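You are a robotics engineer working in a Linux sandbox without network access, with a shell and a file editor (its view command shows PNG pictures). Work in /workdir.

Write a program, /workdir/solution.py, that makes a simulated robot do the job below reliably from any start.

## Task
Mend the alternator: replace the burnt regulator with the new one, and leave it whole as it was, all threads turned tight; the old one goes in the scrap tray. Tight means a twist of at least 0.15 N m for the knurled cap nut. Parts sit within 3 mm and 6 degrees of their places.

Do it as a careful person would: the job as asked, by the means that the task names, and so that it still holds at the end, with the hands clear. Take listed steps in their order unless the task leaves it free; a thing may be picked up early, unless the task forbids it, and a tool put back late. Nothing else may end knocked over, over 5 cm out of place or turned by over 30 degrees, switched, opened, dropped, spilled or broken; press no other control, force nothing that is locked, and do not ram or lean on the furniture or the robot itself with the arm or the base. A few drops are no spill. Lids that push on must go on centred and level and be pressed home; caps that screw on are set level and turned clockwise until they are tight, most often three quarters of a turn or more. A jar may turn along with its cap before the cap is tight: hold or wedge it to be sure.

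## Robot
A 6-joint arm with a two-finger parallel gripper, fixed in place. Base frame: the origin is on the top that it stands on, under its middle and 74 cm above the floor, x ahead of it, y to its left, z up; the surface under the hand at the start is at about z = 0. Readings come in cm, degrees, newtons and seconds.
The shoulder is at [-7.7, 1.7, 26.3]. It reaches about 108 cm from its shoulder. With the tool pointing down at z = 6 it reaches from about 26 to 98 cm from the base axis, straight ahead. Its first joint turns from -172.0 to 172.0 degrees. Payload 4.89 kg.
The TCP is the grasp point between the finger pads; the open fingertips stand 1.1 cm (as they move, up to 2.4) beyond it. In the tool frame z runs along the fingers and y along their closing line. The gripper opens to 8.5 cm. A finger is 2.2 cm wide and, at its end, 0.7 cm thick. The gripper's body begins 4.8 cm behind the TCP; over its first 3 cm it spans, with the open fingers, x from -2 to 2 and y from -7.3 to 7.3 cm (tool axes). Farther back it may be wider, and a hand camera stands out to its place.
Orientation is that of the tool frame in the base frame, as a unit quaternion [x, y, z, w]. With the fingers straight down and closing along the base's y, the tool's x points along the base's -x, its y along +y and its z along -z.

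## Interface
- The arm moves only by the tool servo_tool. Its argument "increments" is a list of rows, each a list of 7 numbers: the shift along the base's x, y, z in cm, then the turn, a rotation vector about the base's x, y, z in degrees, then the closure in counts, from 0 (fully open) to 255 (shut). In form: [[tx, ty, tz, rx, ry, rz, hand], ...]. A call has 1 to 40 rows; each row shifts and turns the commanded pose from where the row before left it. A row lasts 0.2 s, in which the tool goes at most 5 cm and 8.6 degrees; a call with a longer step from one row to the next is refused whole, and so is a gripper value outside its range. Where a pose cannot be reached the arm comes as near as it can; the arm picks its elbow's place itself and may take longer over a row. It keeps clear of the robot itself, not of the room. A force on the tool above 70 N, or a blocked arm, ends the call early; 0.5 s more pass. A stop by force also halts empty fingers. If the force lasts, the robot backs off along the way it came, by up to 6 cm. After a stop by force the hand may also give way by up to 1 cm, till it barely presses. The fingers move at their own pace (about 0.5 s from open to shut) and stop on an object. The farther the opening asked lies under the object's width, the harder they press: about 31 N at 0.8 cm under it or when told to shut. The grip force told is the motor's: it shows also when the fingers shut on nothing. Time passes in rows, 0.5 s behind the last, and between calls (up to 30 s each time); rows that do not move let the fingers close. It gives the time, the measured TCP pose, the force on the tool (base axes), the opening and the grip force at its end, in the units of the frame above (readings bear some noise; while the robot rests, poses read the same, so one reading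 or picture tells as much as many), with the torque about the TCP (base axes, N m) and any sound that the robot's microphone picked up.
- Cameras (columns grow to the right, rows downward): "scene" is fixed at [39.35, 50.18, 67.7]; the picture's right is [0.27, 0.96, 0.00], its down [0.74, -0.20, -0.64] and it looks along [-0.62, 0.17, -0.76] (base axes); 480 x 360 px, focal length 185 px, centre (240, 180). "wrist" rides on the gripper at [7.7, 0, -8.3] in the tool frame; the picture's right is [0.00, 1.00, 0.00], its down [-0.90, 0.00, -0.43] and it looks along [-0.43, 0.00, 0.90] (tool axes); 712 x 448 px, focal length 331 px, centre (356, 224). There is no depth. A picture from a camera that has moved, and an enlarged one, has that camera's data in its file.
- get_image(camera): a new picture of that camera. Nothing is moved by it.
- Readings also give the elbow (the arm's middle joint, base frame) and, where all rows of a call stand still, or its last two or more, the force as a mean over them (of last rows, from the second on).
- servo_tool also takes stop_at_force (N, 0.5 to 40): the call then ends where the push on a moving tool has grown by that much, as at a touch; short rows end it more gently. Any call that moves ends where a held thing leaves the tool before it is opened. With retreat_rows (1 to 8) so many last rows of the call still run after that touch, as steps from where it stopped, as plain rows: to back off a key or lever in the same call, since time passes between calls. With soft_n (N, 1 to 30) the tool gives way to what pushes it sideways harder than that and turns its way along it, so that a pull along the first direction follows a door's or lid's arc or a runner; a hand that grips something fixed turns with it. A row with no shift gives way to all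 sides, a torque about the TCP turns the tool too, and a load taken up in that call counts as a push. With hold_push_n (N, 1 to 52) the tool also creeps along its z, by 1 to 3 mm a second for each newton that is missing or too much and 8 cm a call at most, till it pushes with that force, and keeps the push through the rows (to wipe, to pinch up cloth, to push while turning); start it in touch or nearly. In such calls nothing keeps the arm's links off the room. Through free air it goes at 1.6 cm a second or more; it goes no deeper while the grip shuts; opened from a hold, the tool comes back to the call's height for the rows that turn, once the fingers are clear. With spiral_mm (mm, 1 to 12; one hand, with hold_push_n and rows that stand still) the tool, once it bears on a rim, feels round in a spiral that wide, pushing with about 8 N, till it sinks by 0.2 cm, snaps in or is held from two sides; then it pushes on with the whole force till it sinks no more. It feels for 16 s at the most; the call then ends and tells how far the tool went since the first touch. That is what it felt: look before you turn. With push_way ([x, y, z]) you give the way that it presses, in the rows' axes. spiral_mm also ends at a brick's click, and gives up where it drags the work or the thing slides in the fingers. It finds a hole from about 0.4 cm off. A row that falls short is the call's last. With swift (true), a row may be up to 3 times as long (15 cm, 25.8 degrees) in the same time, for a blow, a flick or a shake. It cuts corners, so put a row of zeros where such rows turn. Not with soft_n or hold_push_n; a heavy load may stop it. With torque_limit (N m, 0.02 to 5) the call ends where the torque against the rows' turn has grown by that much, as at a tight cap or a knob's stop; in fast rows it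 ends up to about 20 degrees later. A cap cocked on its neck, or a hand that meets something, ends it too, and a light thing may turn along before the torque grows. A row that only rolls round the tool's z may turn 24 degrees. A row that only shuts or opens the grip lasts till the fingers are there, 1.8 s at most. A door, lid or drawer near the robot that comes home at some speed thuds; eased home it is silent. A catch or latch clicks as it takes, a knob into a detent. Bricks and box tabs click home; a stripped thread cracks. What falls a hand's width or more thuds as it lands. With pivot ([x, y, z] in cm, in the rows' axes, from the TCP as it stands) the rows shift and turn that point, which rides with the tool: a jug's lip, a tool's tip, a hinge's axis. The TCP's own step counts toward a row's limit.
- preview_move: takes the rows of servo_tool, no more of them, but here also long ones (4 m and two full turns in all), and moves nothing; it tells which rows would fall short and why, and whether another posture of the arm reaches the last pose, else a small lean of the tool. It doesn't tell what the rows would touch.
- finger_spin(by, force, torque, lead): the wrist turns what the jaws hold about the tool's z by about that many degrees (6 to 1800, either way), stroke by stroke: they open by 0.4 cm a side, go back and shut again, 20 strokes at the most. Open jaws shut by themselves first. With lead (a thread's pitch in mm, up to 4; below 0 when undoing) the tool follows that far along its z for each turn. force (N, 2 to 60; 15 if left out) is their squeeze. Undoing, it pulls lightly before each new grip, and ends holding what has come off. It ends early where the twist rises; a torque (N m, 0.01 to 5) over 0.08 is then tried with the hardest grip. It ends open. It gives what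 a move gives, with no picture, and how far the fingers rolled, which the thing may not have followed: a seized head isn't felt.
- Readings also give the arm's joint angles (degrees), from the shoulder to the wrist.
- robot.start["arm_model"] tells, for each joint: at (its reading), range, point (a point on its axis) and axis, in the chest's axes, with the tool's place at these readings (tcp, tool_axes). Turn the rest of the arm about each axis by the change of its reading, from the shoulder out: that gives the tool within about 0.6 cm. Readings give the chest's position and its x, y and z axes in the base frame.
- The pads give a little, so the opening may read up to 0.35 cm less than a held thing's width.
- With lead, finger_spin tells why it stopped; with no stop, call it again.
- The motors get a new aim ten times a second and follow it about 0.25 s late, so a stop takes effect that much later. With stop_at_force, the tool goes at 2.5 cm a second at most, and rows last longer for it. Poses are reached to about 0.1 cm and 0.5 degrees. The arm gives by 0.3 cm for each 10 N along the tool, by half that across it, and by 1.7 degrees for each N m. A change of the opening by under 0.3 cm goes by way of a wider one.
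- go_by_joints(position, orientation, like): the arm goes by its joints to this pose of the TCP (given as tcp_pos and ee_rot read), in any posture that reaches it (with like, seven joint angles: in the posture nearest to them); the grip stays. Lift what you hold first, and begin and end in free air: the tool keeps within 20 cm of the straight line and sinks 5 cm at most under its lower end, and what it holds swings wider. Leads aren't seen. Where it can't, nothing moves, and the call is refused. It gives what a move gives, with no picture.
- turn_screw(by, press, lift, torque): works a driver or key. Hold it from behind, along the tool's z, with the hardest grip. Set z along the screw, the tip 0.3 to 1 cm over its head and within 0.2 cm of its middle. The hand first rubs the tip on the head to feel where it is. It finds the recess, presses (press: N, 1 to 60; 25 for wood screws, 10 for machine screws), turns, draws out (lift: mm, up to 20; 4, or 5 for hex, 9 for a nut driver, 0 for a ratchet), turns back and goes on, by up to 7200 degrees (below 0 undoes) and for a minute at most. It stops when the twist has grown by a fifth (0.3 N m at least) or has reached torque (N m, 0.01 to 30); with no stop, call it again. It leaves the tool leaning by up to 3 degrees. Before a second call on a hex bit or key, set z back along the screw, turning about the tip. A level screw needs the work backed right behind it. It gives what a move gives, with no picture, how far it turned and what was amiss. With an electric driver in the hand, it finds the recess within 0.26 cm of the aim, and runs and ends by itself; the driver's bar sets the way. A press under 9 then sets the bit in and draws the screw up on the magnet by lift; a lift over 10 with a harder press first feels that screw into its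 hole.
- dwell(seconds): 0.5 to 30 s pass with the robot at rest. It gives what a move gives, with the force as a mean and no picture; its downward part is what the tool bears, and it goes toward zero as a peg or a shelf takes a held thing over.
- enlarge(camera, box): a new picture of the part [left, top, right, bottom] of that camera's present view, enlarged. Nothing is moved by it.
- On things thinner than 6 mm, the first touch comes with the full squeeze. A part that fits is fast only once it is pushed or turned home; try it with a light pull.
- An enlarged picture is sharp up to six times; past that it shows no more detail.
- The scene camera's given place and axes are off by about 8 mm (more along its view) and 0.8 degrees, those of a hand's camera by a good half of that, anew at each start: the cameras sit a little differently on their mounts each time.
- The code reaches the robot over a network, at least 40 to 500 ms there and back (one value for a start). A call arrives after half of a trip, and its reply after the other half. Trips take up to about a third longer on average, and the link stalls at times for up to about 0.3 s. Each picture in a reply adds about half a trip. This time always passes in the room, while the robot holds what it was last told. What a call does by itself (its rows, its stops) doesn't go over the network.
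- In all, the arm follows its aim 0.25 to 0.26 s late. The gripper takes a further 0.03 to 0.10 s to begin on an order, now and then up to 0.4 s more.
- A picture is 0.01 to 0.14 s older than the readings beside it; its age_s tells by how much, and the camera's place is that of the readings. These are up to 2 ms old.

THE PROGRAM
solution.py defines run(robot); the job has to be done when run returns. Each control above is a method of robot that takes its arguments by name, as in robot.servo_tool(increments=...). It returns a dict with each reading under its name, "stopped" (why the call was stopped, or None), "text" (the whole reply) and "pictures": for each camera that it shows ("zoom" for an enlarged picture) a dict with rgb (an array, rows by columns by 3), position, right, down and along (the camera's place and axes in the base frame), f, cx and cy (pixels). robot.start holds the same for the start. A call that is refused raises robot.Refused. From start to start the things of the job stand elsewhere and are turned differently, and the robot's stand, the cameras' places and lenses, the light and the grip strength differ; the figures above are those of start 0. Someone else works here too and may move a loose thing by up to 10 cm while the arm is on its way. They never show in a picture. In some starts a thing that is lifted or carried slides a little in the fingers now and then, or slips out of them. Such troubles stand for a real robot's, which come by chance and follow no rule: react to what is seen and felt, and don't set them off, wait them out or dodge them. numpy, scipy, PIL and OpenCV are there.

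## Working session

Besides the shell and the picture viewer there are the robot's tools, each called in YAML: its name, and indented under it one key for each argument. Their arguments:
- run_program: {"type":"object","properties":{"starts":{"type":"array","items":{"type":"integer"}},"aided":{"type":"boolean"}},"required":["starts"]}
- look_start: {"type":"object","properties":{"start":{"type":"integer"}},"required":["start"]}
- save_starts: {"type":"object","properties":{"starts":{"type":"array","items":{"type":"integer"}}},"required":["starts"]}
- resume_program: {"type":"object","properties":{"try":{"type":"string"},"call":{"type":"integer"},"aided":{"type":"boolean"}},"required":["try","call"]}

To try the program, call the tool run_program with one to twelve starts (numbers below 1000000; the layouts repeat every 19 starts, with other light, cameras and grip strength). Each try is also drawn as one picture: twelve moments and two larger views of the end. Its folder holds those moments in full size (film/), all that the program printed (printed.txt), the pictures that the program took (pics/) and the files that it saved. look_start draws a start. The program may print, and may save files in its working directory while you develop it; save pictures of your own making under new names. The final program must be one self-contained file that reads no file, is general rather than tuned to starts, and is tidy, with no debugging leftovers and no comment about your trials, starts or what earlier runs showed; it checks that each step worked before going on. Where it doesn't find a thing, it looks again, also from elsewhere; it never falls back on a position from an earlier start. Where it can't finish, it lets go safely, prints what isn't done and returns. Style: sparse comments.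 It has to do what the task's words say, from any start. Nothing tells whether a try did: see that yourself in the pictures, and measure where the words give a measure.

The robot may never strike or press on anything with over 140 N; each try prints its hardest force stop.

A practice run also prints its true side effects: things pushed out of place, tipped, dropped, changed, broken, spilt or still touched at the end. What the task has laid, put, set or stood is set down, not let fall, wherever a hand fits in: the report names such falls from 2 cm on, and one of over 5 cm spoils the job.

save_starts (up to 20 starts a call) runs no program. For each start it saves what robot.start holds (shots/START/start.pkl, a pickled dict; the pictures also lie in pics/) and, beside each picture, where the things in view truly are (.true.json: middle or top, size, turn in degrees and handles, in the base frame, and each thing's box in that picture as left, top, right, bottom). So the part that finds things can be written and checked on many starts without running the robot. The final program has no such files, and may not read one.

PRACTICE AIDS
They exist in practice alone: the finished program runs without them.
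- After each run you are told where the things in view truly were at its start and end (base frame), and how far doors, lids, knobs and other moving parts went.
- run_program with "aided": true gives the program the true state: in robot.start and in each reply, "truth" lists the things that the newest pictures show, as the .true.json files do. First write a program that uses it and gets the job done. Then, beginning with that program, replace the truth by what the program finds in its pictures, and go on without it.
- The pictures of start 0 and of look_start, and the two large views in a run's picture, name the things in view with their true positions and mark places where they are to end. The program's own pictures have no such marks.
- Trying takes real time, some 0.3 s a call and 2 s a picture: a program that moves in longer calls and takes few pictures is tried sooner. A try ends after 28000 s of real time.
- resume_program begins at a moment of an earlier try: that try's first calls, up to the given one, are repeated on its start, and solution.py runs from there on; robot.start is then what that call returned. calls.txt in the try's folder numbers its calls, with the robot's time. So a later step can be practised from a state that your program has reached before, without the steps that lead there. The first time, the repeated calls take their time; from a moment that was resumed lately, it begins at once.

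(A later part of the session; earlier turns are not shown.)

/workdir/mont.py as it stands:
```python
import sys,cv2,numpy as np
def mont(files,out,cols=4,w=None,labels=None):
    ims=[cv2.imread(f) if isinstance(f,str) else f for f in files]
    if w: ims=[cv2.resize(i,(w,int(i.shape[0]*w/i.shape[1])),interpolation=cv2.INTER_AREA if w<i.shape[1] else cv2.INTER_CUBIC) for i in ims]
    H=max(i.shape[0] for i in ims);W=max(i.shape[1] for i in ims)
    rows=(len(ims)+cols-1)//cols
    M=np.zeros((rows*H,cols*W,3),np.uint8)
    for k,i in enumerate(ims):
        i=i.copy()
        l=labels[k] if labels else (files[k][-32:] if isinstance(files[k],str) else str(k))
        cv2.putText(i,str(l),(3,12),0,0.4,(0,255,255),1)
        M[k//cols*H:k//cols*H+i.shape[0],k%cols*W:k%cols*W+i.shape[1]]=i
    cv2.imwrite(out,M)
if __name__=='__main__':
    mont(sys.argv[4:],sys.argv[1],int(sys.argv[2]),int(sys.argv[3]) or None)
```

```bash
cd /workdir; tail -3 runs/005_start3/calls.txt; cat > lib0.py <<'E'
import numpy as np, cv2, pickle
np.set_printoptions(suppress=True)
from scipy.spatial.transform import Rotation as Rot
def tool_R(yaw,pitch=0):
    return (Rot.from_euler('z',yaw,degrees=True)*Rot.from_quat([0,1,0,0])*Rot.from_euler('y',pitch,degrees=True))
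def cnt(w): return float(np.clip(255*(1-w/8.5),0,255))
class A:
    def __init__(s,robot,g=0):
        s.rb=robot; s.r=robot.start; s.g=g; s.n=0; s.sync()
    def sync(s):
        s.p=np.array(s.r['tcp_pos']); s.R=Rot.from_quat(s.r['ee_rot']); s.k=1
    def log(s,tag):
        r=s.r
        known=('time','tcp_pos','ee_rot','wrist_force','ft_torque','gripper_width','grip_force','joint angles','elbow','chest','joints allow')
        extra=[l.replace("the commanded pose now lies on the row's line, as far along as the tool got",'').replace('the force on the tool changed by as much as was asked','FORCE') for l in r['text'].split('\n') if not l.startswith(known)]
        e=(Rot.from_quat(r['ee_rot'])*Rot.from_quat([0,1,0,0]).inv()).as_euler('zyx',degrees=True)
        if tag or extra: print(tag,r['time'],r['tcp_pos'],np.round(e,1),'F',r['wrist_force'],'Tz',r['ft_torque'][2],'w',r['gripper_width'],r['grip_force'],'q7',r['joint angles'][6],extra)
    def rows(s,rows,tag='',**k):
        s.r=s.rb.servo_tool(increments=[[float(x) for x in r] for r in rows],**k); s.log(tag)
    def go(s,p,R=None,tag='',v=4,hold=0,wv=8,**k):
        p=np.array(p,float); R=R or s.R
        d=p-s.p; w=(R*s.R.inv()).as_rotvec(degrees=True)
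        n=int(max(np.linalg.norm(d)/v,np.linalg.norm(w)/wv))+1
        s.rows([[*(d/n),*(w/n),s.g]]*n+[[0]*6+[s.g]]*hold,tag,**k)
        s.p=p; s.R=R
        if s.r['stopped'] or k.get('hold_push_n'): s.p[2]=s.r['tcp_pos'][2]
        elif not k:
            s.k+=1; a=max(1/s.k,0.2)
            s.p=s.p+a*(s.r['tcp_pos']-s.p); s.R=Rot.from_rotvec(a*(Rot.from_quat(s.r['ee_rot'])*s.R.inv()).as_rotvec())*s.R
    def by(s,d,**k): s.go(s.p+d,**k)
    def grip(s,w,tag=''):
        s.g=cnt(w); s.r=s.rb.servo_tool(increments=[[0]*6+[s.g]])
        if w<1: s.log('grip')
    def spin(s,**k):
        s.r=s.rb.finger_spin(**k); s.log('spin %s'%k); s.sync()
    def pic(s,box=None,cam='wrist',names=()):
        r=s.rb.enlarge(camera=cam,box=box) if box else s.rb.get_image(camera=cam)
        r['pose']={k:s.r[k] for k in ('tcp_pos','ee_rot','gripper_width','joint angles')}
        s.n+=1
        pickle.dump(r,open('r%03d.pkl'%s.n,'wb'))
        for t in r.get('truth',[]):
            if any(n in t['name'] for n in names): print('   TRUTH',t['name'],t.get('centre'),t['yaw'],t.get('tilt'))
        return r
E
cat lib0.py > solution.py; cat >> solution.py <<'E'
def run(robot):
    a=A(robot,0)
    R=tool_R(180)
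    a.grip(5.6)
    a.go([19.5,47,19],R)
    a.go([19.5,47,13.6],R,v=0.5,stop_at_force=5)
    a.pic([196,150,516,400])
    a.grip(0)
    a.by([0,0,0.4],v=0.1,hold=2,tag='pull')
    a.by([0,0,0.4],v=0.1,hold=2,tag='pull')
    a.go([19.5,47,20],R,v=0.5)
    a.pic([196,120,516,370],names=['regul'])
    a.go([27.4,73.1,20],tool_R(149))
    a.go([27.4,73.1,5],tool_R(149))
    a.go([27.4,73.1,2.5],tool_R(149),v=0.15,stop_at_force=3)
    a.grip(5.6)
    a.go([27.4,73.1,20],tool_R(149))
    a.pic(names=['regul'])
    a.go([19.5,47,20],R)
    a.pic([246,100,466,300])
    a.go([19.5,47,18],tool_R(90))
    a.pic([246,100,466,300])
    a.go([13.5,61.2,24],tool_R(0))
    a.go([13.5,61.2,24],tool_R(-38))
    a.pic()
    a.go([13.5,61.2,24],tool_R(60))
    a.go([13.5,61.2,24],tool_R(142))
    a.go([13.5,61.2,10],tool_R(142),stop_at_force=5)
    a.pic([246,100,466,300])
    a.pic([130,150,290,270],'scene')
    a.go([13.5,61.2,2.7],tool_R(142),stop_at_force=5)
    a.pic([130,150,290,270],'scene')
    a.grip(0)
    a.go([13.5,61.2,21],tool_R(142))
    a.go([19.5,47,20],R)
    a.pic([196,120,516,370],names=['regul'])
    a.go([19.5,47,15.5],R,tag='above')
    a.pic([196,120,516,370],names=['regul'])
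    for dx,dy in ((0,0),(0.1,0),(0.2,0),(0,0.15),(0,0.3),(-0.2,0),(0,0)):
        a.go([19.5+dx,47+dy,15.5],R)
        a.go([19.5+dx,47+dy,13.3],R,v=0.1,stop_at_force=5,tag='ins %s %s'%(dx,dy))
        a.pic([196,120,516,370],names=['regul'])
    a.grip(5.6)
    a.go([19.5,47,20],R)
    a.pic([196,120,516,370],names=['regul'])
E
```

```text
58 450.3 s enlarge
59 454.0 s servo_tool
60 454.5 s enlarge
```

resume_program:
  try: "005_start3"
  call: 59
  aided: true

```text
start 3: the program ran to its end; ended at 559 s after 59 calls; force stops 0; side effects: none; picture: runs/007_start3/film.png
truly, at the start (base frame, cm): regulator middle [13.2, 61.4, 1.1], turned 52.0 degrees; alternator cover middle [16.5, 47.0, 13.7], turned 90.0 degrees; knurled cap nut middle [16.5, 42.8, 14.9], turned 90.0 degrees; knurled cap nut middle [16.5, 51.2, 14.9], turned 90.0 degrees; alt scrap top [27.4, 73.1, 0.4], turned 59.0 degrees
truly, at the end (base frame, cm): regulator middle [19.1, 47.0, 12.1], turned 90.0 degrees; alternator cover middle [7.1, 32.9, 2.7], turned 89.0 degrees; knurled cap nut middle [30.0, 36.2, 0.8], turned 92.0 degrees; knurled cap nut middle [29.9, 42.1, 0.8], turned 92.0 degrees; burnt regulator middle [27.1, 73.4, 1.5], turned 59.0 degrees; alt scrap top [27.4, 73.1, 0.4], turned 59.0 degrees; scrap tray middle [27.4, 73.1, 1.4], turned 59.0 degrees
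26]']
   TRUTH regulator [13.2, 61.4, 1.1] 52.0 0
   TRUTH burnt regulator [19.1, 47.1, 18.4] 90.0 0
 479.2 [27.47, 73.23, 2.97] [149.   -0.1  -0. ] F [-0.5, 0.4, 0.3] Tz 0.0 w 4.41 30.4 q7 -85.4 ['stopped in row 17: FORCE; ']
   TRUTH regulator [13.2, 61.4, 1.1] 52.0 0
   TRUTH burnt regulator [27.1, 73.4, 1.5] 59.0 0
grip 516.4 [13.5, 61.29, 2.83] [142.2  -0.1   0.1] F [-0.3, 0.1, 0.6] Tz -0.04 w 4.42 30.7 q7 -71.7 ['mean force: [0.11, 0.09, 0.1]']
   TRUTH regulator [19.2, 47.2, 18.2] 90.0 0
   TRUTH burnt regulator [27.1, 73.4, 1.5] 59.0 0
above 522.1 [19.49, 47.08, 15.5] [179.8   0.1  -0.2] F [0.7, -0.3, 0.9] Tz -0.04 w 4.42 30.9 q7 -121.7 []
   TRUTH regulator [19.1, 47.1, 13.8] 90.0 0
   TRUTH burnt regulator [27.1, 73.4, 1.5] 59.0 0
ins 0 0 528.4 [19.49, 46.99, 13.82] [-180.     0.     0.1] F [-0.1, 0.4, 0.0] Tz -0.01 w 4.42 30.1 q7 -121.9 ['stopped in row 19: FORCE; ']
   TRUTH regulator [19.1, 47.0, 12.1] 90.0 0
   TRUTH burnt regulator [27.1, 73.4, 1.5] 59.0 0
ins 0.1 0 532.9 [19.58, 47.01, 14.87] [-180.     0.     0.1] F [-0.4, 0.0, -0.1] Tz -0.04 w 4.42 30.6 q7 -122.0 ['stopped in row 9: FORCE; ']
   TRUTH regulator [19.2, 47.0, 13.2] 90.0 0
   TRUTH burnt regulator [27.1, 73.4, 1.5] 59.0 0
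ins 0.2 0 537.2 [19.74, 46.91, 15.04] [-180.     0.     0.1] F [-0.3, -0.1, 0.1] Tz -0.01 w 4.42 30.9 q7 -122.3 ['stopped in row 8: FORCE; ']
   TRUTH regulator [19.4, 46.9, 13.3] 90.0 0
   TRUTH burnt regulator [27.1, 73.4, 1.5] 59.0 0
ins 0 0.15 541.6 [19.53, 47.07, 14.86] [-180.     0.     0.1] F [-0.5, -1.8, -0.3] Tz -0.01 w 4.42 30.5 q7 -121.9 ['stopped in row 9: FORCE; ']
   TRUTH regulator [19.2, 47.1, 13.1] 90.0 0
   TRUTH burnt regulator [27.1, 73.4, 1.5] 59.0 0
ins 0 0.3 545.3 [19.57, 47.32, 15.3] [-180.     0.     0.1] F [-0.9, -0.2, 0.3] Tz -0.01 w 4.42 30.9 q7 -121.8 ['stopped in row 5: FORCE; ']
   TRUTH regulator [19.2, 47.3, 13.3] 90.0 2
   TRUTH burnt regulator [27.1, 73.4, 1.5] 59.0 0
ins -0.2 0 551.3 [19.4, 47.03, 14.13] [-180.     0.     0.1] F [0.1, 0.3, -0.1] Tz 0.02 w 4.42 30.3 q7 -121.8 ['stopped in row 17: FORCE; ']
   TRUTH regulator [19.1, 47.0, 12.1] 90.0 2
   TRUTH burnt regulator [27.1, 73.4, 1.5] 59.0 0
ins 0 0 555.3 [19.49, 47.03, 15.12] [-180.     0.     0.1] F [-0.8, -0.4, 0.5] Tz 0.01 w 4.42 31.2 q7 -121.9 ['stopped in row 6: FORCE; ']
   TRUTH regulator [19.1, 47.0, 13.1] 90.0 2
   TRUTH burnt regulator [27.1, 73.4, 1.5] 59.0 0
   TRUTH regulator [19.1, 47.0, 12.1] 90.0 0
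   TRUTH burnt regulator [27.1, 73.4, 1.5] 59.0 0
```

```bash
cd /workdir; head -12 runs/007_start3/printed.txt; python3 mont.py tmp/a.png 3 640 $(ls runs/007_start3/pics/*.png | tail -19 | sed -n '1,2p;4,5p;7,12p;14p;19p')
```

```text
grip 462.4 [19.5, 47.05, 13.56] [-179.9    0.1    0.1] F [-0.9, 0.1, 0.0] Tz -0.01 w 4.41 30.5 q7 -122.1 ['mean force: [0.12, -0.53, 0.72]']
pull 464.7 [19.49, 47.08, 13.88] [-179.9    0.1    0.1] F [0.0, 1.0, -0.2] Tz 0.01 w 4.41 30.1 q7 -122.1 ['mean force: [0.07, -0.25, -0.34]']
pull 467.1 [19.51, 47.04, 14.32] [-179.9    0.1    0.1] F [0.2, -0.2, 0.2] Tz -0.01 w 4.41 30.3 q7 -122.1 ['mean force: [-0.12, -0.23, -0.26]']
   TRUTH regulator [13.2, 61.4, 1.1] 52.0 0
   TRUTH burnt regulator [19.1, 47.1, 18.4] 90.0 0
 479.2 [27.47, 73.23, 2.97] [149.   -0.1  -0. ] F [-0.5, 0.4, 0.3] Tz 0.0 w 4.41 30.4 q7 -85.4 ['stopped in row 17: FORCE; ']
   TRUTH regulator [13.2, 61.4, 1.1] 52.0 0
   TRUTH burnt regulator [27.1, 73.4, 1.5] 59.0 0
grip 516.4 [13.5, 61.29, 2.83] [142.2  -0.1   0.1] F [-0.3, 0.1, 0.6] Tz -0.04 w 4.42 30.7 q7 -71.7 ['mean force: [0.11, 0.09, 0.1]']
   TRUTH regulator [19.2, 47.2, 18.2] 90.0 0
   TRUTH burnt regulator [27.1, 73.4, 1.5] 59.0 0
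above 522.1 [19.49, 47.08, 15.5] [179.8   0.1  -0.2] F [0.7, -0.3, 0.9] Tz -0.04 w 4.42 30.9 q7 -121.7 []
```

View /workdir/tmp/a.png

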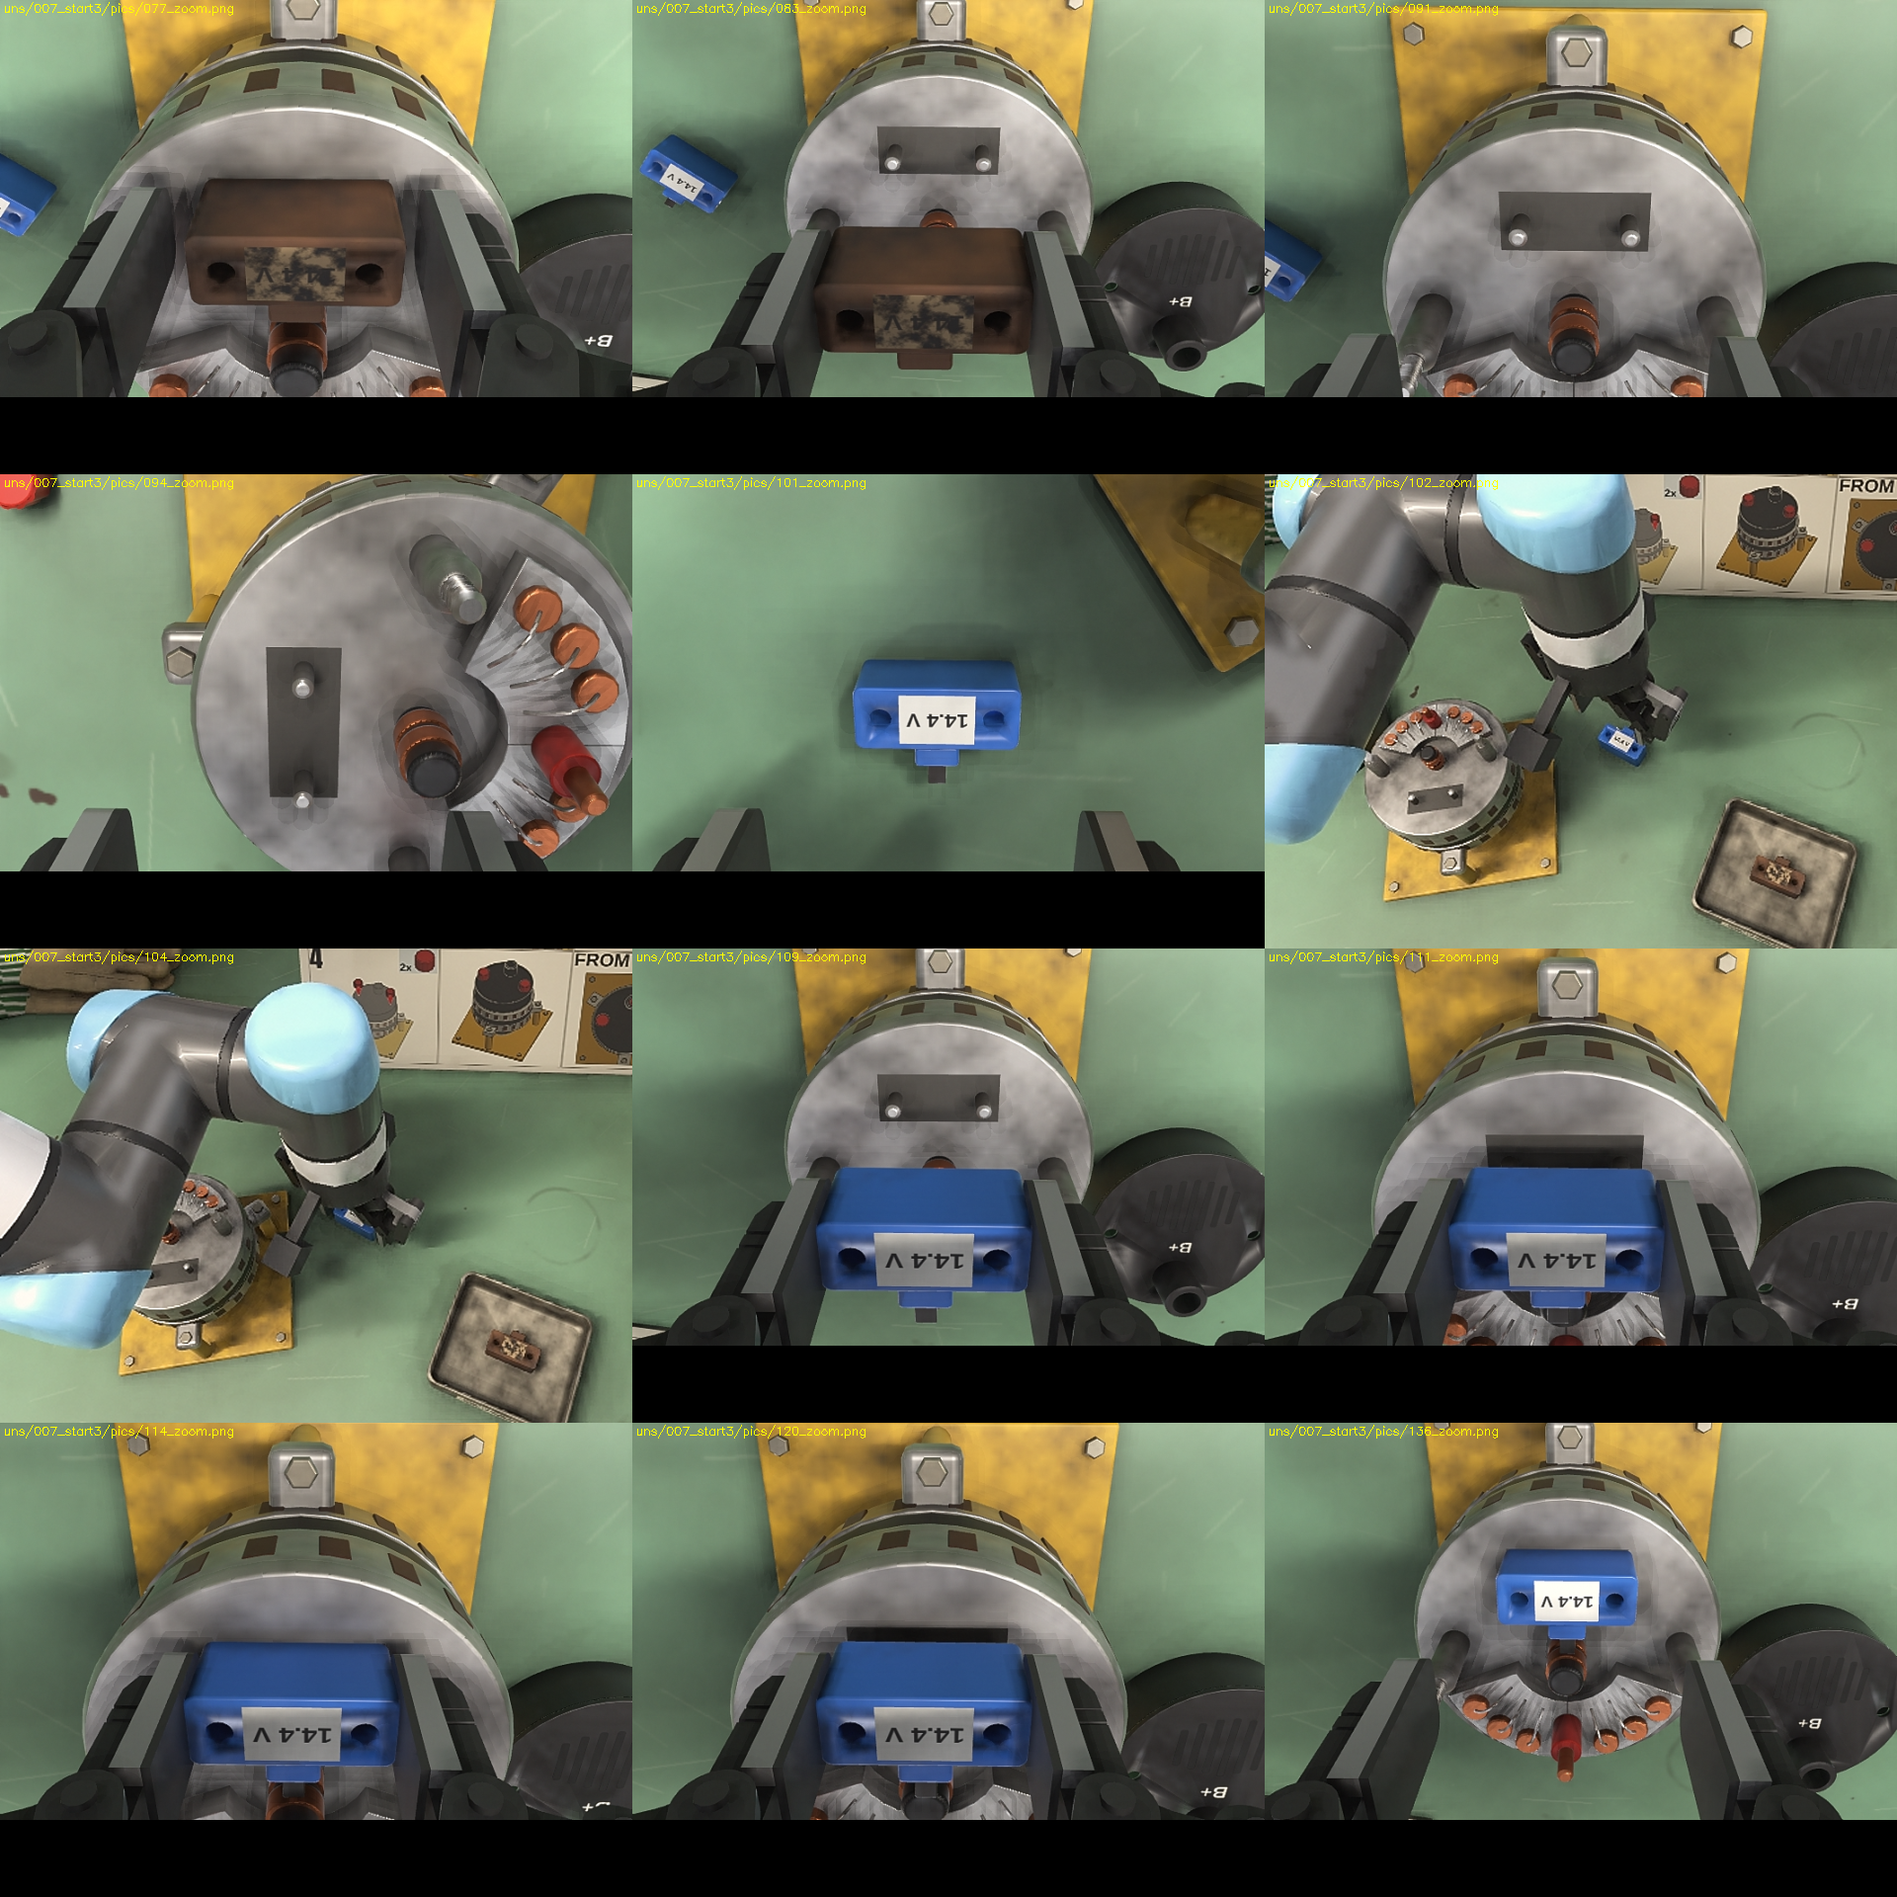

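```bash
cd /workdir; tail -2 runs/007_start3/calls.txt; cat lib0.py > solution.py; cat >> solution.py <<'E'
def run(robot):
    a=A(robot,0)
    R=tool_R(0)
    a.grip(3.6)
    a.go([13,47,21],tool_R(90))
    a.go([3.9,33,19],R)
    a.go([3.9,32.96,5.7],R)
    a.grip(0)
    a.go([3.9,33,19],R)
    a.go([5,36,22.5],R)
    a.go([13.2,47,22.5],R)
    a.pic([176,150,536,448],names=['cover'])
    for dx,dy in ((0,0),(0.1,0),(0.2,0),(0,0.15),(0,0.3),(-0.2,0),(0,0)):
        a.go([13.2+dx,47+dy,21],R)
        a.go([13.2+dx,47+dy,16.3],R,v=0.15,stop_at_force=5,tag='ins %s %s'%(dx,dy))
        a.pic([176,150,536,448],names=['cover'])
    a.grip(3.6)
    a.go([13.2,47,21],R)
    a.pic(names=['cover'])
    a.go([30,36.2,21],R)
    a.go([30,36.2,2.7],R)
    a.grip(0)
    a.go([30,36.2,21],R)
    a.go([16.5,42.8,21],tool_R(90))
    a.pic([236,170,476,370],names=['nut'])
    for dx,dy in ((0,0),(0.1,0),(0.2,0),(0,0.15),(0,0.3),(0,0)):
        a.go([16.5+dx,42.8+dy,18.5])
        a.go([16.5+dx,42.8+dy,16.5],v=0.1,stop_at_force=4,tag='ins %s %s'%(dx,dy))
        a.pic([236,170,476,370],names=['nut'])
    for i in range(4):
        a.spin(by=1800,lead=1.0,force=25,torque=0.22)
        a.pic([236,170,476,370],names=['nut'])
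        if a.r['stopped']: break
E
```

```text
117 558.4 s servo_tool
118 558.8 s enlarge
```

resume_program:
  try: "007_start3"
  call: 117
  aided: true

```text
start 3: the program ran to its end; ended at 701 s after 59 calls; force stops 0; side effects: alt nut0 on the floor; picture: runs/008_start3/film.png
truly, at the start (base frame, cm): regulator middle [13.2, 61.4, 1.1], turned 52.0 degrees; alternator cover middle [16.5, 47.0, 13.7], turned 90.0 degrees; knurled cap nut middle [16.5, 42.8, 14.9], turned 90.0 degrees; knurled cap nut middle [16.5, 51.2, 14.9], turned 90.0 degrees; alt scrap top [27.4, 73.1, 0.4], turned 59.0 degrees
truly, at the end (base frame, cm): regulator middle [19.1, 47.0, 12.1], turned 91.0 degrees; alternator cover middle [8.6, 32.7, 2.7], turned 90.0 degrees; knurled cap nut middle [29.9, 42.1, 0.8], turned 92.0 degrees; burnt regulator middle [27.1, 73.4, 1.5], turned 59.0 degrees; alt scrap top [27.4, 73.1, 0.4], turned 59.0 degrees; scrap tray middle [27.4, 73.1, 1.4], turned 59.0 degrees
 FORCE; ']
   TRUTH alternator cover [8.6, 32.7, 2.7] 90.0 0
ins -0.2 0 627.7 [12.49, 46.29, 16.91] [0.  0.  0.1] F [-0.9, -0.6, 0.2] Tz 0.04 w 0.01 22.9 q7 65.4 ['stopped in row 30: FORCE; ']
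   TRUTH alternator cover [8.6, 32.7, 2.7] 90.0 0
ins 0 0 636.3 [12.71, 46.28, 16.93] [ 0.  -0.1  0.1] F [0.2, 0.1, 0.4] Tz 0.0 w 0.01 22.7 q7 65.1 ['stopped in row 29: FORCE; ']
   TRUTH alternator cover [8.6, 32.7, 2.7] 90.0 0
   TRUTH alternator cover [8.6, 32.7, 2.7] 90.0 0
grip 645.2 [29.47, 35.75, 2.56] [ 0.  -0.1  0.1] F [-0.2, 0.2, -0.4] Tz 0.02 w 2.2 30.7 q7 38.5 ['mean force: [0.12, 0.24, 0.09]']
   TRUTH knurled cap nut [16.3, 43.0, 19.5] -177.0 0
   TRUTH knurled cap nut [29.9, 42.1, 0.8] 92.0 0
ins 0 0 655.4 [16.38, 42.55, 17.56] [89.8  0.3  0. ] F [-0.6, 0.6, 0.3] Tz 0.0 w 2.2 30.3 q7 -31.6 ['stopped in row 12: FORCE; ']
   TRUTH knurled cap nut [16.4, 43.1, 15.8] -177.0 0
   TRUTH knurled cap nut [29.9, 42.1, 0.8] 92.0 0
ins 0.1 0 660.7 [16.42, 42.48, 17.56] [89.8  0.3  0. ] F [-0.1, 0.0, 0.7] Tz -0.03 w 2.2 31.3 q7 -31.7 ['stopped in row 14: FORCE; ']
   TRUTH knurled cap nut [16.4, 43.1, 15.8] -177.0 0
   TRUTH knurled cap nut [29.9, 42.1, 0.8] 92.0 0
ins 0.2 0 665.5 [16.6, 42.54, 17.54] [89.8  0.3  0. ] F [0.6, -0.5, 1.1] Tz -0.02 w 2.2 31.3 q7 -31.8 ['stopped in row 11: FORCE; ']
   TRUTH knurled cap nut [16.6, 43.1, 15.8] -177.0 0
   TRUTH knurled cap nut [29.9, 42.1, 0.8] 92.0 0
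ins 0 0.15 670.5 [16.38, 42.68, 17.58] [89.8  0.3  0. ] F [-0.2, 0.3, -0.1] Tz -0.02 w 2.2 30.7 q7 -31.5 ['stopped in row 12: FORCE; ']
   TRUTH knurled cap nut [16.4, 43.2, 15.8] -177.0 0
   TRUTH knurled cap nut [29.9, 42.1, 0.8] 92.0 0
ins 0 0.3 675.4 [16.36, 42.8, 17.55] [89.8  0.3  0. ] F [-0.2, -0.2, 1.0] Tz 0.0 w 2.2 30.4 q7 -31.4 ['stopped in row 11: FORCE; ']
   TRUTH knurled cap nut [16.4, 43.4, 15.8] -177.0 0
   TRUTH knurled cap nut [29.9, 42.1, 0.8] 92.0 0
ins 0 0 680.3 [16.3, 42.5, 17.56] [89.8  0.3  0. ] F [-0.5, -0.3, 0.5] Tz 0.01 w 2.2 30.9 q7 -31.5 ['stopped in row 12: FORCE; ']
   TRUTH knurled cap nut [16.3, 43.1, 15.8] -177.0 0
   TRUTH knurled cap nut [29.9, 42.1, 0.8] 92.0 0
spin {'by': 1800, 'lead': 1.0, 'force': 25, 'torque': 0.22} 700.2 [16.34, 42.5, 17.38] [89.8  0.5  0. ] F [-0.1, 0.6, 0.7] Tz 0.0 w 0.0 25.5 q7 -31.6 ['mean force: [-0.11, 0.06, 0.59]', 'heard: thud', 'fingers rolled: 180.0', 'strokes: 2', 'stopped: the grip shut on nothing']
   TRUTH knurled cap nut [6.2, -4.4, -73.2] 145.0 180
   TRUTH knurled cap nut [29.9, 42.1, 0.8] 92.0 0
```

```bash
cd /workdir; head -18 runs/008_start3/printed.txt
```

```text
grip 569.6 [3.82, 32.96, 5.81] [ 0.  0. -0.] F [-0.3, 1.6, 0.0] Tz 0.01 w 2.42 30.9 q7 69.9 ['mean force: [-0.04, 0.38, 0.47]']
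 572.4 [4.0, 32.88, 18.93] [0.  0.  0.1] F [-0.5, 0.6, 0.3] Tz -0.03 w 0.01 22.3 q7 69.5 ['stopped in row 1: the held thing left the tool; the commanded pose is now the measured one']
   TRUTH alternator cover [8.6, 32.7, 2.7] 90.0 0
ins 0 0 583.1 [12.37, 45.17, 16.23] [0.  0.  0.1] F [0.5, -1.0, 0.6] Tz 0.01 w 0.01 22.5 q7 64.9 []
   TRUTH alternator cover [8.6, 32.7, 2.7] 90.0 0
ins 0.1 0 592.3 [12.79, 45.44, 16.14] [0.  0.  0.1] F [0.0, 0.1, -0.2] Tz 0.01 w 0.01 22.3 q7 64.5 []
   TRUTH alternator cover [8.6, 32.7, 2.7] 90.0 0
ins 0.2 0 601.5 [12.9, 45.75, 16.35] [0.  0.  0.1] F [0.6, -0.1, 0.1] Tz 0.02 w 0.01 22.5 q7 64.6 ['stopped in row 31: FORCE; ']
   TRUTH alternator cover [8.6, 32.7, 2.7] 90.0 0
ins 0 0.15 610.5 [12.71, 46.1, 16.67] [ 0.  0. -0.] F [0.1, 0.3, -0.7] Tz -0.02 w 0.01 22.3 q7 65.0 ['stopped in row 31: FORCE; ']
   TRUTH alternator cover [8.6, 32.7, 2.7] 90.0 0
ins 0 0.3 619.0 [12.65, 46.61, 16.97] [ 0.  -0.1  0.1] F [0.4, 0.4, -0.1] Tz 0.0 w 0.01 22.4 q7 65.4 ['stopped in row 29: FORCE; ']
   TRUTH alternator cover [8.6, 32.7, 2.7] 90.0 0
ins -0.2 0 627.7 [12.49, 46.29, 16.91] [0.  0.  0.1] F [-0.9, -0.6, 0.2] Tz 0.04 w 0.01 22.9 q7 65.4 ['stopped in row 30: FORCE; ']
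   TRUTH alternator cover [8.6, 32.7, 2.7] 90.0 0
ins 0 0 636.3 [12.71, 46.28, 16.93] [ 0.  -0.1  0.1] F [0.2, 0.1, 0.4] Tz 0.0 w 0.01 22.7 q7 65.1 ['stopped in row 29: FORCE; ']
   TRUTH alternator cover [8.6, 32.7, 2.7] 90.0 0
   TRUTH alternator cover [8.6, 32.7, 2.7] 90.0 0
```

```bash
cd /workdir; python3 - <<'E'
s=open('lib0.py').read()
s=s.replace("        if s.r['stopped'] or k.get","        if s.r['stopped'] and 'measured one' in s.r['stopped']: s.sync()\n        elif s.r['stopped'] or k.get")
open('lib0.py','w').write(s)
E
cat lib0.py > solution.py; cat >> solution.py <<'E'
def run(robot):
    a=A(robot,0)
    R=tool_R(0)
    a.grip(3.6)
    a.go([13,47,21],tool_R(90))
    for k in range(3):
        a.grip(3.6)
        a.go([5,33,19],R)
        t=[t for t in a.pic(names=['cover'])['truth'] if 'cover' in t['name']][0]
        c=np.array(t['centre']); 
        a.go([c[0]-3.3,c[1],10],R)
        a.go([c[0]-3.3,c[1],5.7],R)
        a.grip(0)
        a.go([3.9,33,19],R)
        a.go([5,36,22.5],R)
        if a.r['gripper_width']>1: break
    a.go([13.2,47,22.5],R)
    a.pic([176,150,536,448],names=['cover'])
    for dx,dy in ((0,0),(0.1,0),(0.2,0),(0,0.15),(0,0.3),(-0.2,0),(0,0)):
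        a.go([13.2+dx,47+dy,21],R)
        a.go([13.2+dx,47+dy,16.3],R,v=0.15,stop_at_force=5,tag='ins %s %s'%(dx,dy))
        a.pic([176,150,536,448],names=['cover'])
    a.grip(3.6)
    a.go([13.2,47,21],R)
    a.pic(names=['cover'])
    a.go([30,36.2,21],R)
    a.go([30,36.2,2.7],R)
    a.grip(0)
    a.go([30,36.2,21],R)
    a.go([16.5,42.8,21],tool_R(90))
    a.pic([236,170,476,370],names=['nut'])
    for dx,dy in ((0,0),(0.1,0),(0.2,0),(0,0.15),(-0.15,0),(0,0)):
        a.go([16.5+dx,42.8+dy,18.5])
        a.go([16.5+dx,42.8+dy,16.5],v=0.1,stop_at_force=4,tag='ins %s %s'%(dx,dy))
        a.pic([236,170,476,370],names=['nut'])
    for i in range(4):
        a.spin(by=1800,lead=1.0,force=25,torque=0.22)
        a.pic([236,170,476,370],names=['nut'])
        if a.r['stopped']: break
E
```

```text
(no output)
```

resume_program:
  try: "007_start3"
  call: 117
  aided: true

```text
start 3: the program ran to its end; ended at 762 s after 64 calls; force stops 0; side effects: none; picture: runs/009_start3/film.png
truly, at the start (base frame, cm): regulator middle [13.2, 61.4, 1.1], turned 52.0 degrees; alternator cover middle [16.5, 47.0, 13.7], turned 90.0 degrees; knurled cap nut middle [16.5, 42.8, 14.9], turned 90.0 degrees; knurled cap nut middle [16.5, 51.2, 14.9], turned 90.0 degrees; alt scrap top [27.4, 73.1, 0.4], turned 59.0 degrees
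truly, at the end (base frame, cm): alternator cover middle [16.7, 47.0, 14.3], turned 89.0 degrees; knurled cap nut middle [16.5, 42.8, 15.1], turned 11.0 degrees; knurled cap nut middle [29.9, 42.1, 0.8], turned 92.0 degrees; burnt regulator middle [27.1, 73.4, 1.5], turned 59.0 degrees; alt scrap top [27.4, 73.1, 0.4], turned 59.0 degrees; scrap tray middle [27.4, 73.1, 1.4], turned 59.0 degrees
6: FORCE; ']
   TRUTH alternator cover [16.7, 47.0, 14.9] 89.0 4
   TRUTH alternator cover [16.6, 47.0, 14.3] 88.0 7
grip 639.3 [29.91, 36.31, 2.66] [-0.2  0.1  0.1] F [0.1, 0.2, 0.3] Tz 0.0 w 2.2 30.3 q7 38.8 ['mean force: [-0.05, -0.2, 0.18]']
   TRUTH knurled cap nut [16.6, 43.0, 19.1] -178.0 1
   TRUTH knurled cap nut [29.9, 42.1, 0.8] 92.0 0
ins 0 0 649.6 [16.47, 42.82, 17.55] [89.7  0.  -0.2] F [0.7, 0.4, -0.9] Tz 0.03 w 2.2 31.1 q7 -31.1 ['stopped in row 12: FORCE; ']
   TRUTH knurled cap nut [16.5, 43.0, 15.7] -178.0 1
   TRUTH knurled cap nut [29.9, 42.1, 0.8] 92.0 0
ins 0.1 0 654.1 [16.67, 42.77, 17.61] [89.7  0.  -0.2] F [0.0, -0.2, 0.9] Tz -0.01 w 2.2 30.7 q7 -31.4 ['stopped in row 10: FORCE; ']
   TRUTH knurled cap nut [16.7, 42.9, 15.8] -178.0 1
   TRUTH knurled cap nut [29.9, 42.1, 0.8] 92.0 0
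ins 0.2 0 658.8 [16.71, 42.83, 17.64] [89.7  0.  -0.2] F [-0.4, -0.3, 0.1] Tz 0.03 w 2.2 30.9 q7 -31.4 ['stopped in row 10: FORCE; ']
   TRUTH knurled cap nut [16.7, 43.0, 15.8] -178.0 1
   TRUTH knurled cap nut [29.9, 42.1, 0.8] 92.0 0
ins 0 0.15 663.7 [16.51, 42.98, 17.64] [89.7  0.  -0.2] F [-0.5, -0.6, 0.6] Tz 0.01 w 2.2 30.2 q7 -31.1 ['stopped in row 11: FORCE; ']
   TRUTH knurled cap nut [16.5, 43.1, 15.8] -178.0 1
   TRUTH knurled cap nut [29.9, 42.1, 0.8] 92.0 0
ins -0.15 0 668.8 [16.36, 42.75, 17.54] [89.7  0.  -0.2] F [0.8, 0.6, 0.8] Tz -0.02 w 2.17 30.9 q7 -31.1 ['stopped in row 13: FORCE; ']
   TRUTH knurled cap nut [16.4, 42.7, 15.7] -164.0 2
   TRUTH knurled cap nut [29.9, 42.1, 0.8] 92.0 0
ins 0 0 674.0 [16.49, 42.85, 17.32] [89.7  0.  -0.2] F [0.0, 0.6, 1.2] Tz -0.01 w 2.17 31.0 q7 -31.1 ['stopped in row 13: FORCE; ']
   TRUTH knurled cap nut [16.5, 42.8, 15.5] -164.0 0
   TRUTH knurled cap nut [29.9, 42.1, 0.8] 92.0 0
spin {'by': 1800, 'lead': 1.0, 'force': 25, 'torque': 0.22} 735.6 [16.52, 42.82, 17.02] [-90.8   0.1  -0.1] F [-1.2, 0.3, 0.1] Tz -0.02 w 3.27 0.0 q7 149.3 ['mean force: [0.11, 0.13, -0.03]', 'fingers rolled: 1080.0', 'strokes: 7']
   TRUTH knurled cap nut [16.5, 42.8, 15.2] -166.0 0
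   TRUTH knurled cap nut [29.9, 42.1, 0.8] 92.0 0
spin {'by': 1800, 'lead': 1.0, 'force': 25, 'torque': 0.22} 761.2 [16.53, 42.79, 16.97] [-35.6   0.2   0.2] F [-0.9, -1.1, -0.7] Tz -0.04 w 3.27 0.1 q7 94.0 ['mean force: [0.08, 0.11, -0.2]', 'fingers rolled: 156.0', 'strokes: 3', 'stopped: the twist at the wrist rose to the torque asked for']
   TRUTH knurled cap nut [16.5, 42.8, 15.1] 11.0 0
   TRUTH knurled cap nut [29.9, 42.1, 0.8] 92.0 0
```

```bash
cd /workdir; head -20 runs/009_start3/printed.txt
```

```text
   TRUTH alternator cover [7.1, 32.9, 2.7] 89.0 0
grip 572.6 [3.74, 32.94, 5.84] [ 0.2  0.  -0. ] F [-0.4, -0.7, -0.1] Tz 0.04 w 2.4 30.9 q7 69.8 ['mean force: [0.11, 0.0, 0.89]']
   TRUTH alternator cover [16.6, 47.0, 19.2] 89.0 0
ins 0 0 584.8 [13.31, 47.04, 17.87] [-0.2 -0.   0.2] F [0.2, -0.2, -1.5] Tz -0.03 w 2.4 31.1 q7 65.0 ['stopped in row 23: FORCE; ']
   TRUTH alternator cover [16.8, 47.0, 14.9] 89.0 3
ins 0.1 0 592.3 [13.37, 46.95, 17.83] [-0.2 -0.3  0.1] F [0.1, 0.2, 0.7] Tz -0.03 w 2.4 30.9 q7 65.0 ['stopped in row 24: FORCE; ']
   TRUTH alternator cover [16.8, 46.9, 14.9] 89.0 4
ins 0.2 0 599.5 [13.51, 47.08, 17.84] [-0.2  0.2  0.1] F [0.0, -0.1, 0.9] Tz -0.01 w 2.4 30.4 q7 64.7 ['stopped in row 23: FORCE; ']
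   TRUTH alternator cover [17.0, 47.0, 14.9] 89.0 4
ins 0 0.15 607.0 [13.22, 47.17, 17.73] [-0.2  0.1  0.3] F [-0.5, 0.0, -1.0] Tz 0.01 w 2.4 30.9 q7 65.1 ['stopped in row 24: FORCE; ']
   TRUTH alternator cover [16.7, 47.1, 14.9] 89.0 5
ins 0 0.3 614.4 [13.37, 47.37, 17.82] [ 0.3  0.2 -0.1] F [0.7, -0.3, -1.0] Tz 0.0 w 2.4 30.9 q7 64.6 ['stopped in row 24: FORCE; ']
   TRUTH alternator cover [16.8, 47.3, 14.9] 89.0 4
ins -0.2 0 622.6 [13.1, 46.99, 16.93] [ 0.3  0.2 -0.1] F [0.2, 0.1, -0.3] Tz 0.05 w 2.4 31.4 q7 64.6 ['stopped in row 28: FORCE; ']
   TRUTH alternator cover [16.6, 46.9, 14.0] 89.0 4
ins 0 0 630.6 [13.26, 47.08, 17.77] [0.2 0.1 0.1] F [0.7, 0.5, -0.4] Tz 0.01 w 2.4 30.3 q7 64.6 ['stopped in row 26: FORCE; ']
   TRUTH alternator cover [16.7, 47.0, 14.9] 89.0 4
   TRUTH alternator cover [16.6, 47.0, 14.3] 88.0 7
grip 639.3 [29.91, 36.31, 2.66] [-0.2  0.1  0.1] F [0.1, 0.2, 0.3] Tz 0.0 w 2.2 30.3 q7 38.8 ['mean force: [-0.05, -0.2, 0.18]']
   TRUTH knurled cap nut [16.6, 43.0, 19.1] -178.0 1
```

```bash
cd /workdir; python3 - <<'E'
import pickle,glob,numpy as np
from scipy.spatial.transform import Rotation as Rot
np.set_printoptions(suppress=True,precision=3)
for f in sorted(glob.glob('runs/00[57]*/r*.pkl'))[:22]:
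    r=pickle.load(open(f,'rb'));p=list(r['pictures'].values())[0]
    R=Rot.from_quat(r['pose']['ee_rot']).as_matrix()
    C=np.array([p['right'],p['down'],p['along']]).T
    print(f[-20:],R.T@(p['position']-r['pose']['tcp_pos']),Rot.from_matrix(R.T@C).as_euler('zyx',degrees=True),p['f'],p['cx'],p['cy'])
E
cat lib0.py > solution.py; cat >> solution.py <<'E'
def run(robot):
    a=A(robot,0)
    T={t['name']:t for t in robot.start['truth']}
    c=np.array(T['alternator cover']['centre'][:2]); y=T['alternator cover']['yaw']
    u=np.array([np.cos(np.radians(y)),np.sin(np.radians(y))])
    def to(xy,z,yaw):
        p=np.array([*xy,z]); az=np.degrees(np.arctan2(p[1],p[0])-np.arcsin(7.5/np.hypot(*xy)))
        q=(az-yaw+180)%360-180
        j=a.r['joint angles']; y0=j[0]-j[6]; y1=az-np.clip(q,-170,170)
        n=int(abs(y1-y0)/100)+1; p0=a.p.copy()
        for i in range(1,n+1): a.go(p0+(p-p0)*i/n,tool_R(y0+(y1-y0)*i/n))
    to(c,32,y); a.pic()
    to(c+14*u,32,y); a.pic()
    to(c,32,y+90); a.pic()
    to(c,21,y+90); a.pic()
    to(c+4.2*u,19.5,y+130); a.pic()
    to(c-4.2*u,19.5,y); a.pic(); a.pic([296,200,416,320])
    to(c,21,y-90); a.pic()
    to(c+4.2*u,19.5,y-150); a.pic()
    to(c,32,y-90); a.pic()
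    t=T['alt scrap']['top']
    to(t[:2],22,y); a.pic()
    to(t[:2],9,y); a.pic()
    to(t[:2],22,y)
    r=T['regulator']
    to(r['centre'][:2],22,y); a.pic()
    d=np.array(r['centre'][:2])-c; yy=r['yaw']+90
    if -np.cos(np.radians(yy))*d[0]-np.sin(np.radians(yy))*d[1]<0: yy+=180
    a.grip(5.8)
    to(r['centre'][:2],22,yy)
    to(r['centre'][:2],7,yy); a.pic(); a.pic([236,150,476,330])
E
```

```text
/005_start3/r001.pkl [ 7.739 -0.035 -8.322] [ 89.946 -25.438  -0.124] 742.4 356.0 121.0
/005_start3/r002.pkl [ 7.635 -0.041 -8.338] [ 90.008 -25.363   0.114] 742.4 356.0 121.0
/005_start3/r003.pkl [ 7.683  0.051 -8.329] [ 90.045 -25.518   0.092] 530.3 349.6 326.4
/005_start3/r004.pkl [ 7.64   0.046 -8.314] [ 90.107 -25.62    0.145] 331.4 356.0 224.0
/005_start3/r005.pkl [ 7.63   0.065 -8.284] [ 90.116 -25.594   0.148] 331.4 356.0 224.0
/005_start3/r006.pkl [ 7.65   0.066 -8.324] [ 90.117 -25.586   0.15 ] 331.4 356.0 224.0
/005_start3/r007.pkl [ 7.654  0.013 -8.315] [ 90.029 -25.51    0.03 ] 331.4 356.0 224.0
/005_start3/r008.pkl [ 7.693  0.019 -8.329] [ 89.985 -25.654   0.011] 331.4 356.0 224.0
/005_start3/r009.pkl [ 7.703  0.009 -8.329] [ 89.979 -25.654   0.013] 530.3 349.6 326.4
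/005_start3/r010.pkl [ 7.663 -0.06  -8.333] [ 90.143 -25.377   0.076] 530.3 349.6 262.4
/005_start3/r011.pkl [ 7.737 -0.022 -8.315] [ 90.115 -25.399   0.048] 530.3 349.6 262.4
/007_start3/r001.pkl [ 7.723 -0.025 -8.345] [ 90.064 -25.418   0.013] 593.9 356.0 132.6
/007_start3/r002.pkl [ 7.773 -0.001 -8.286] [ 90.045 -25.423  -0.034] 593.9 356.0 186.4
/007_start3/r003.pkl [ 7.691 -0.068 -8.329] [ 90.111 -25.345  -0.043] 331.4 356.0 224.0
/007_start3/r004.pkl [ 7.747 -0.104 -8.311] [ 90.063 -25.378  -0.029] 742.4 356.0 277.8
/007_start3/r005.pkl [ 7.647 -0.058 -8.292] [ 90.079 -25.488   0.057] 742.4 356.0 277.8
/007_start3/r006.pkl [ 7.64   0.037 -8.294] [ 89.895 -25.592  -0.034] 331.4 356.0 224.0
/007_start3/r007.pkl [ 7.721 -0.068 -8.32 ] [ 90.024 -25.415  -0.016] 742.4 356.0 277.8
/007_start3/r008.pkl [ 18.136 -19.    -57.539] [-123.374  -28.738  -17.681] 537.2 330.0 90.0
/007_start3/r009.pkl [ 18.242 -19.056 -64.729] [-123.374  -28.738  -17.681] 537.2 330.0 90.0
/007_start3/r010.pkl [ 7.717 -0.062 -8.341] [ 90.089 -25.321  -0.005] 593.9 356.0 186.4
/007_start3/r011.pkl [ 7.733 -0.018 -8.286] [ 90.01  -25.448  -0.023] 593.9 356.0 186.4
```

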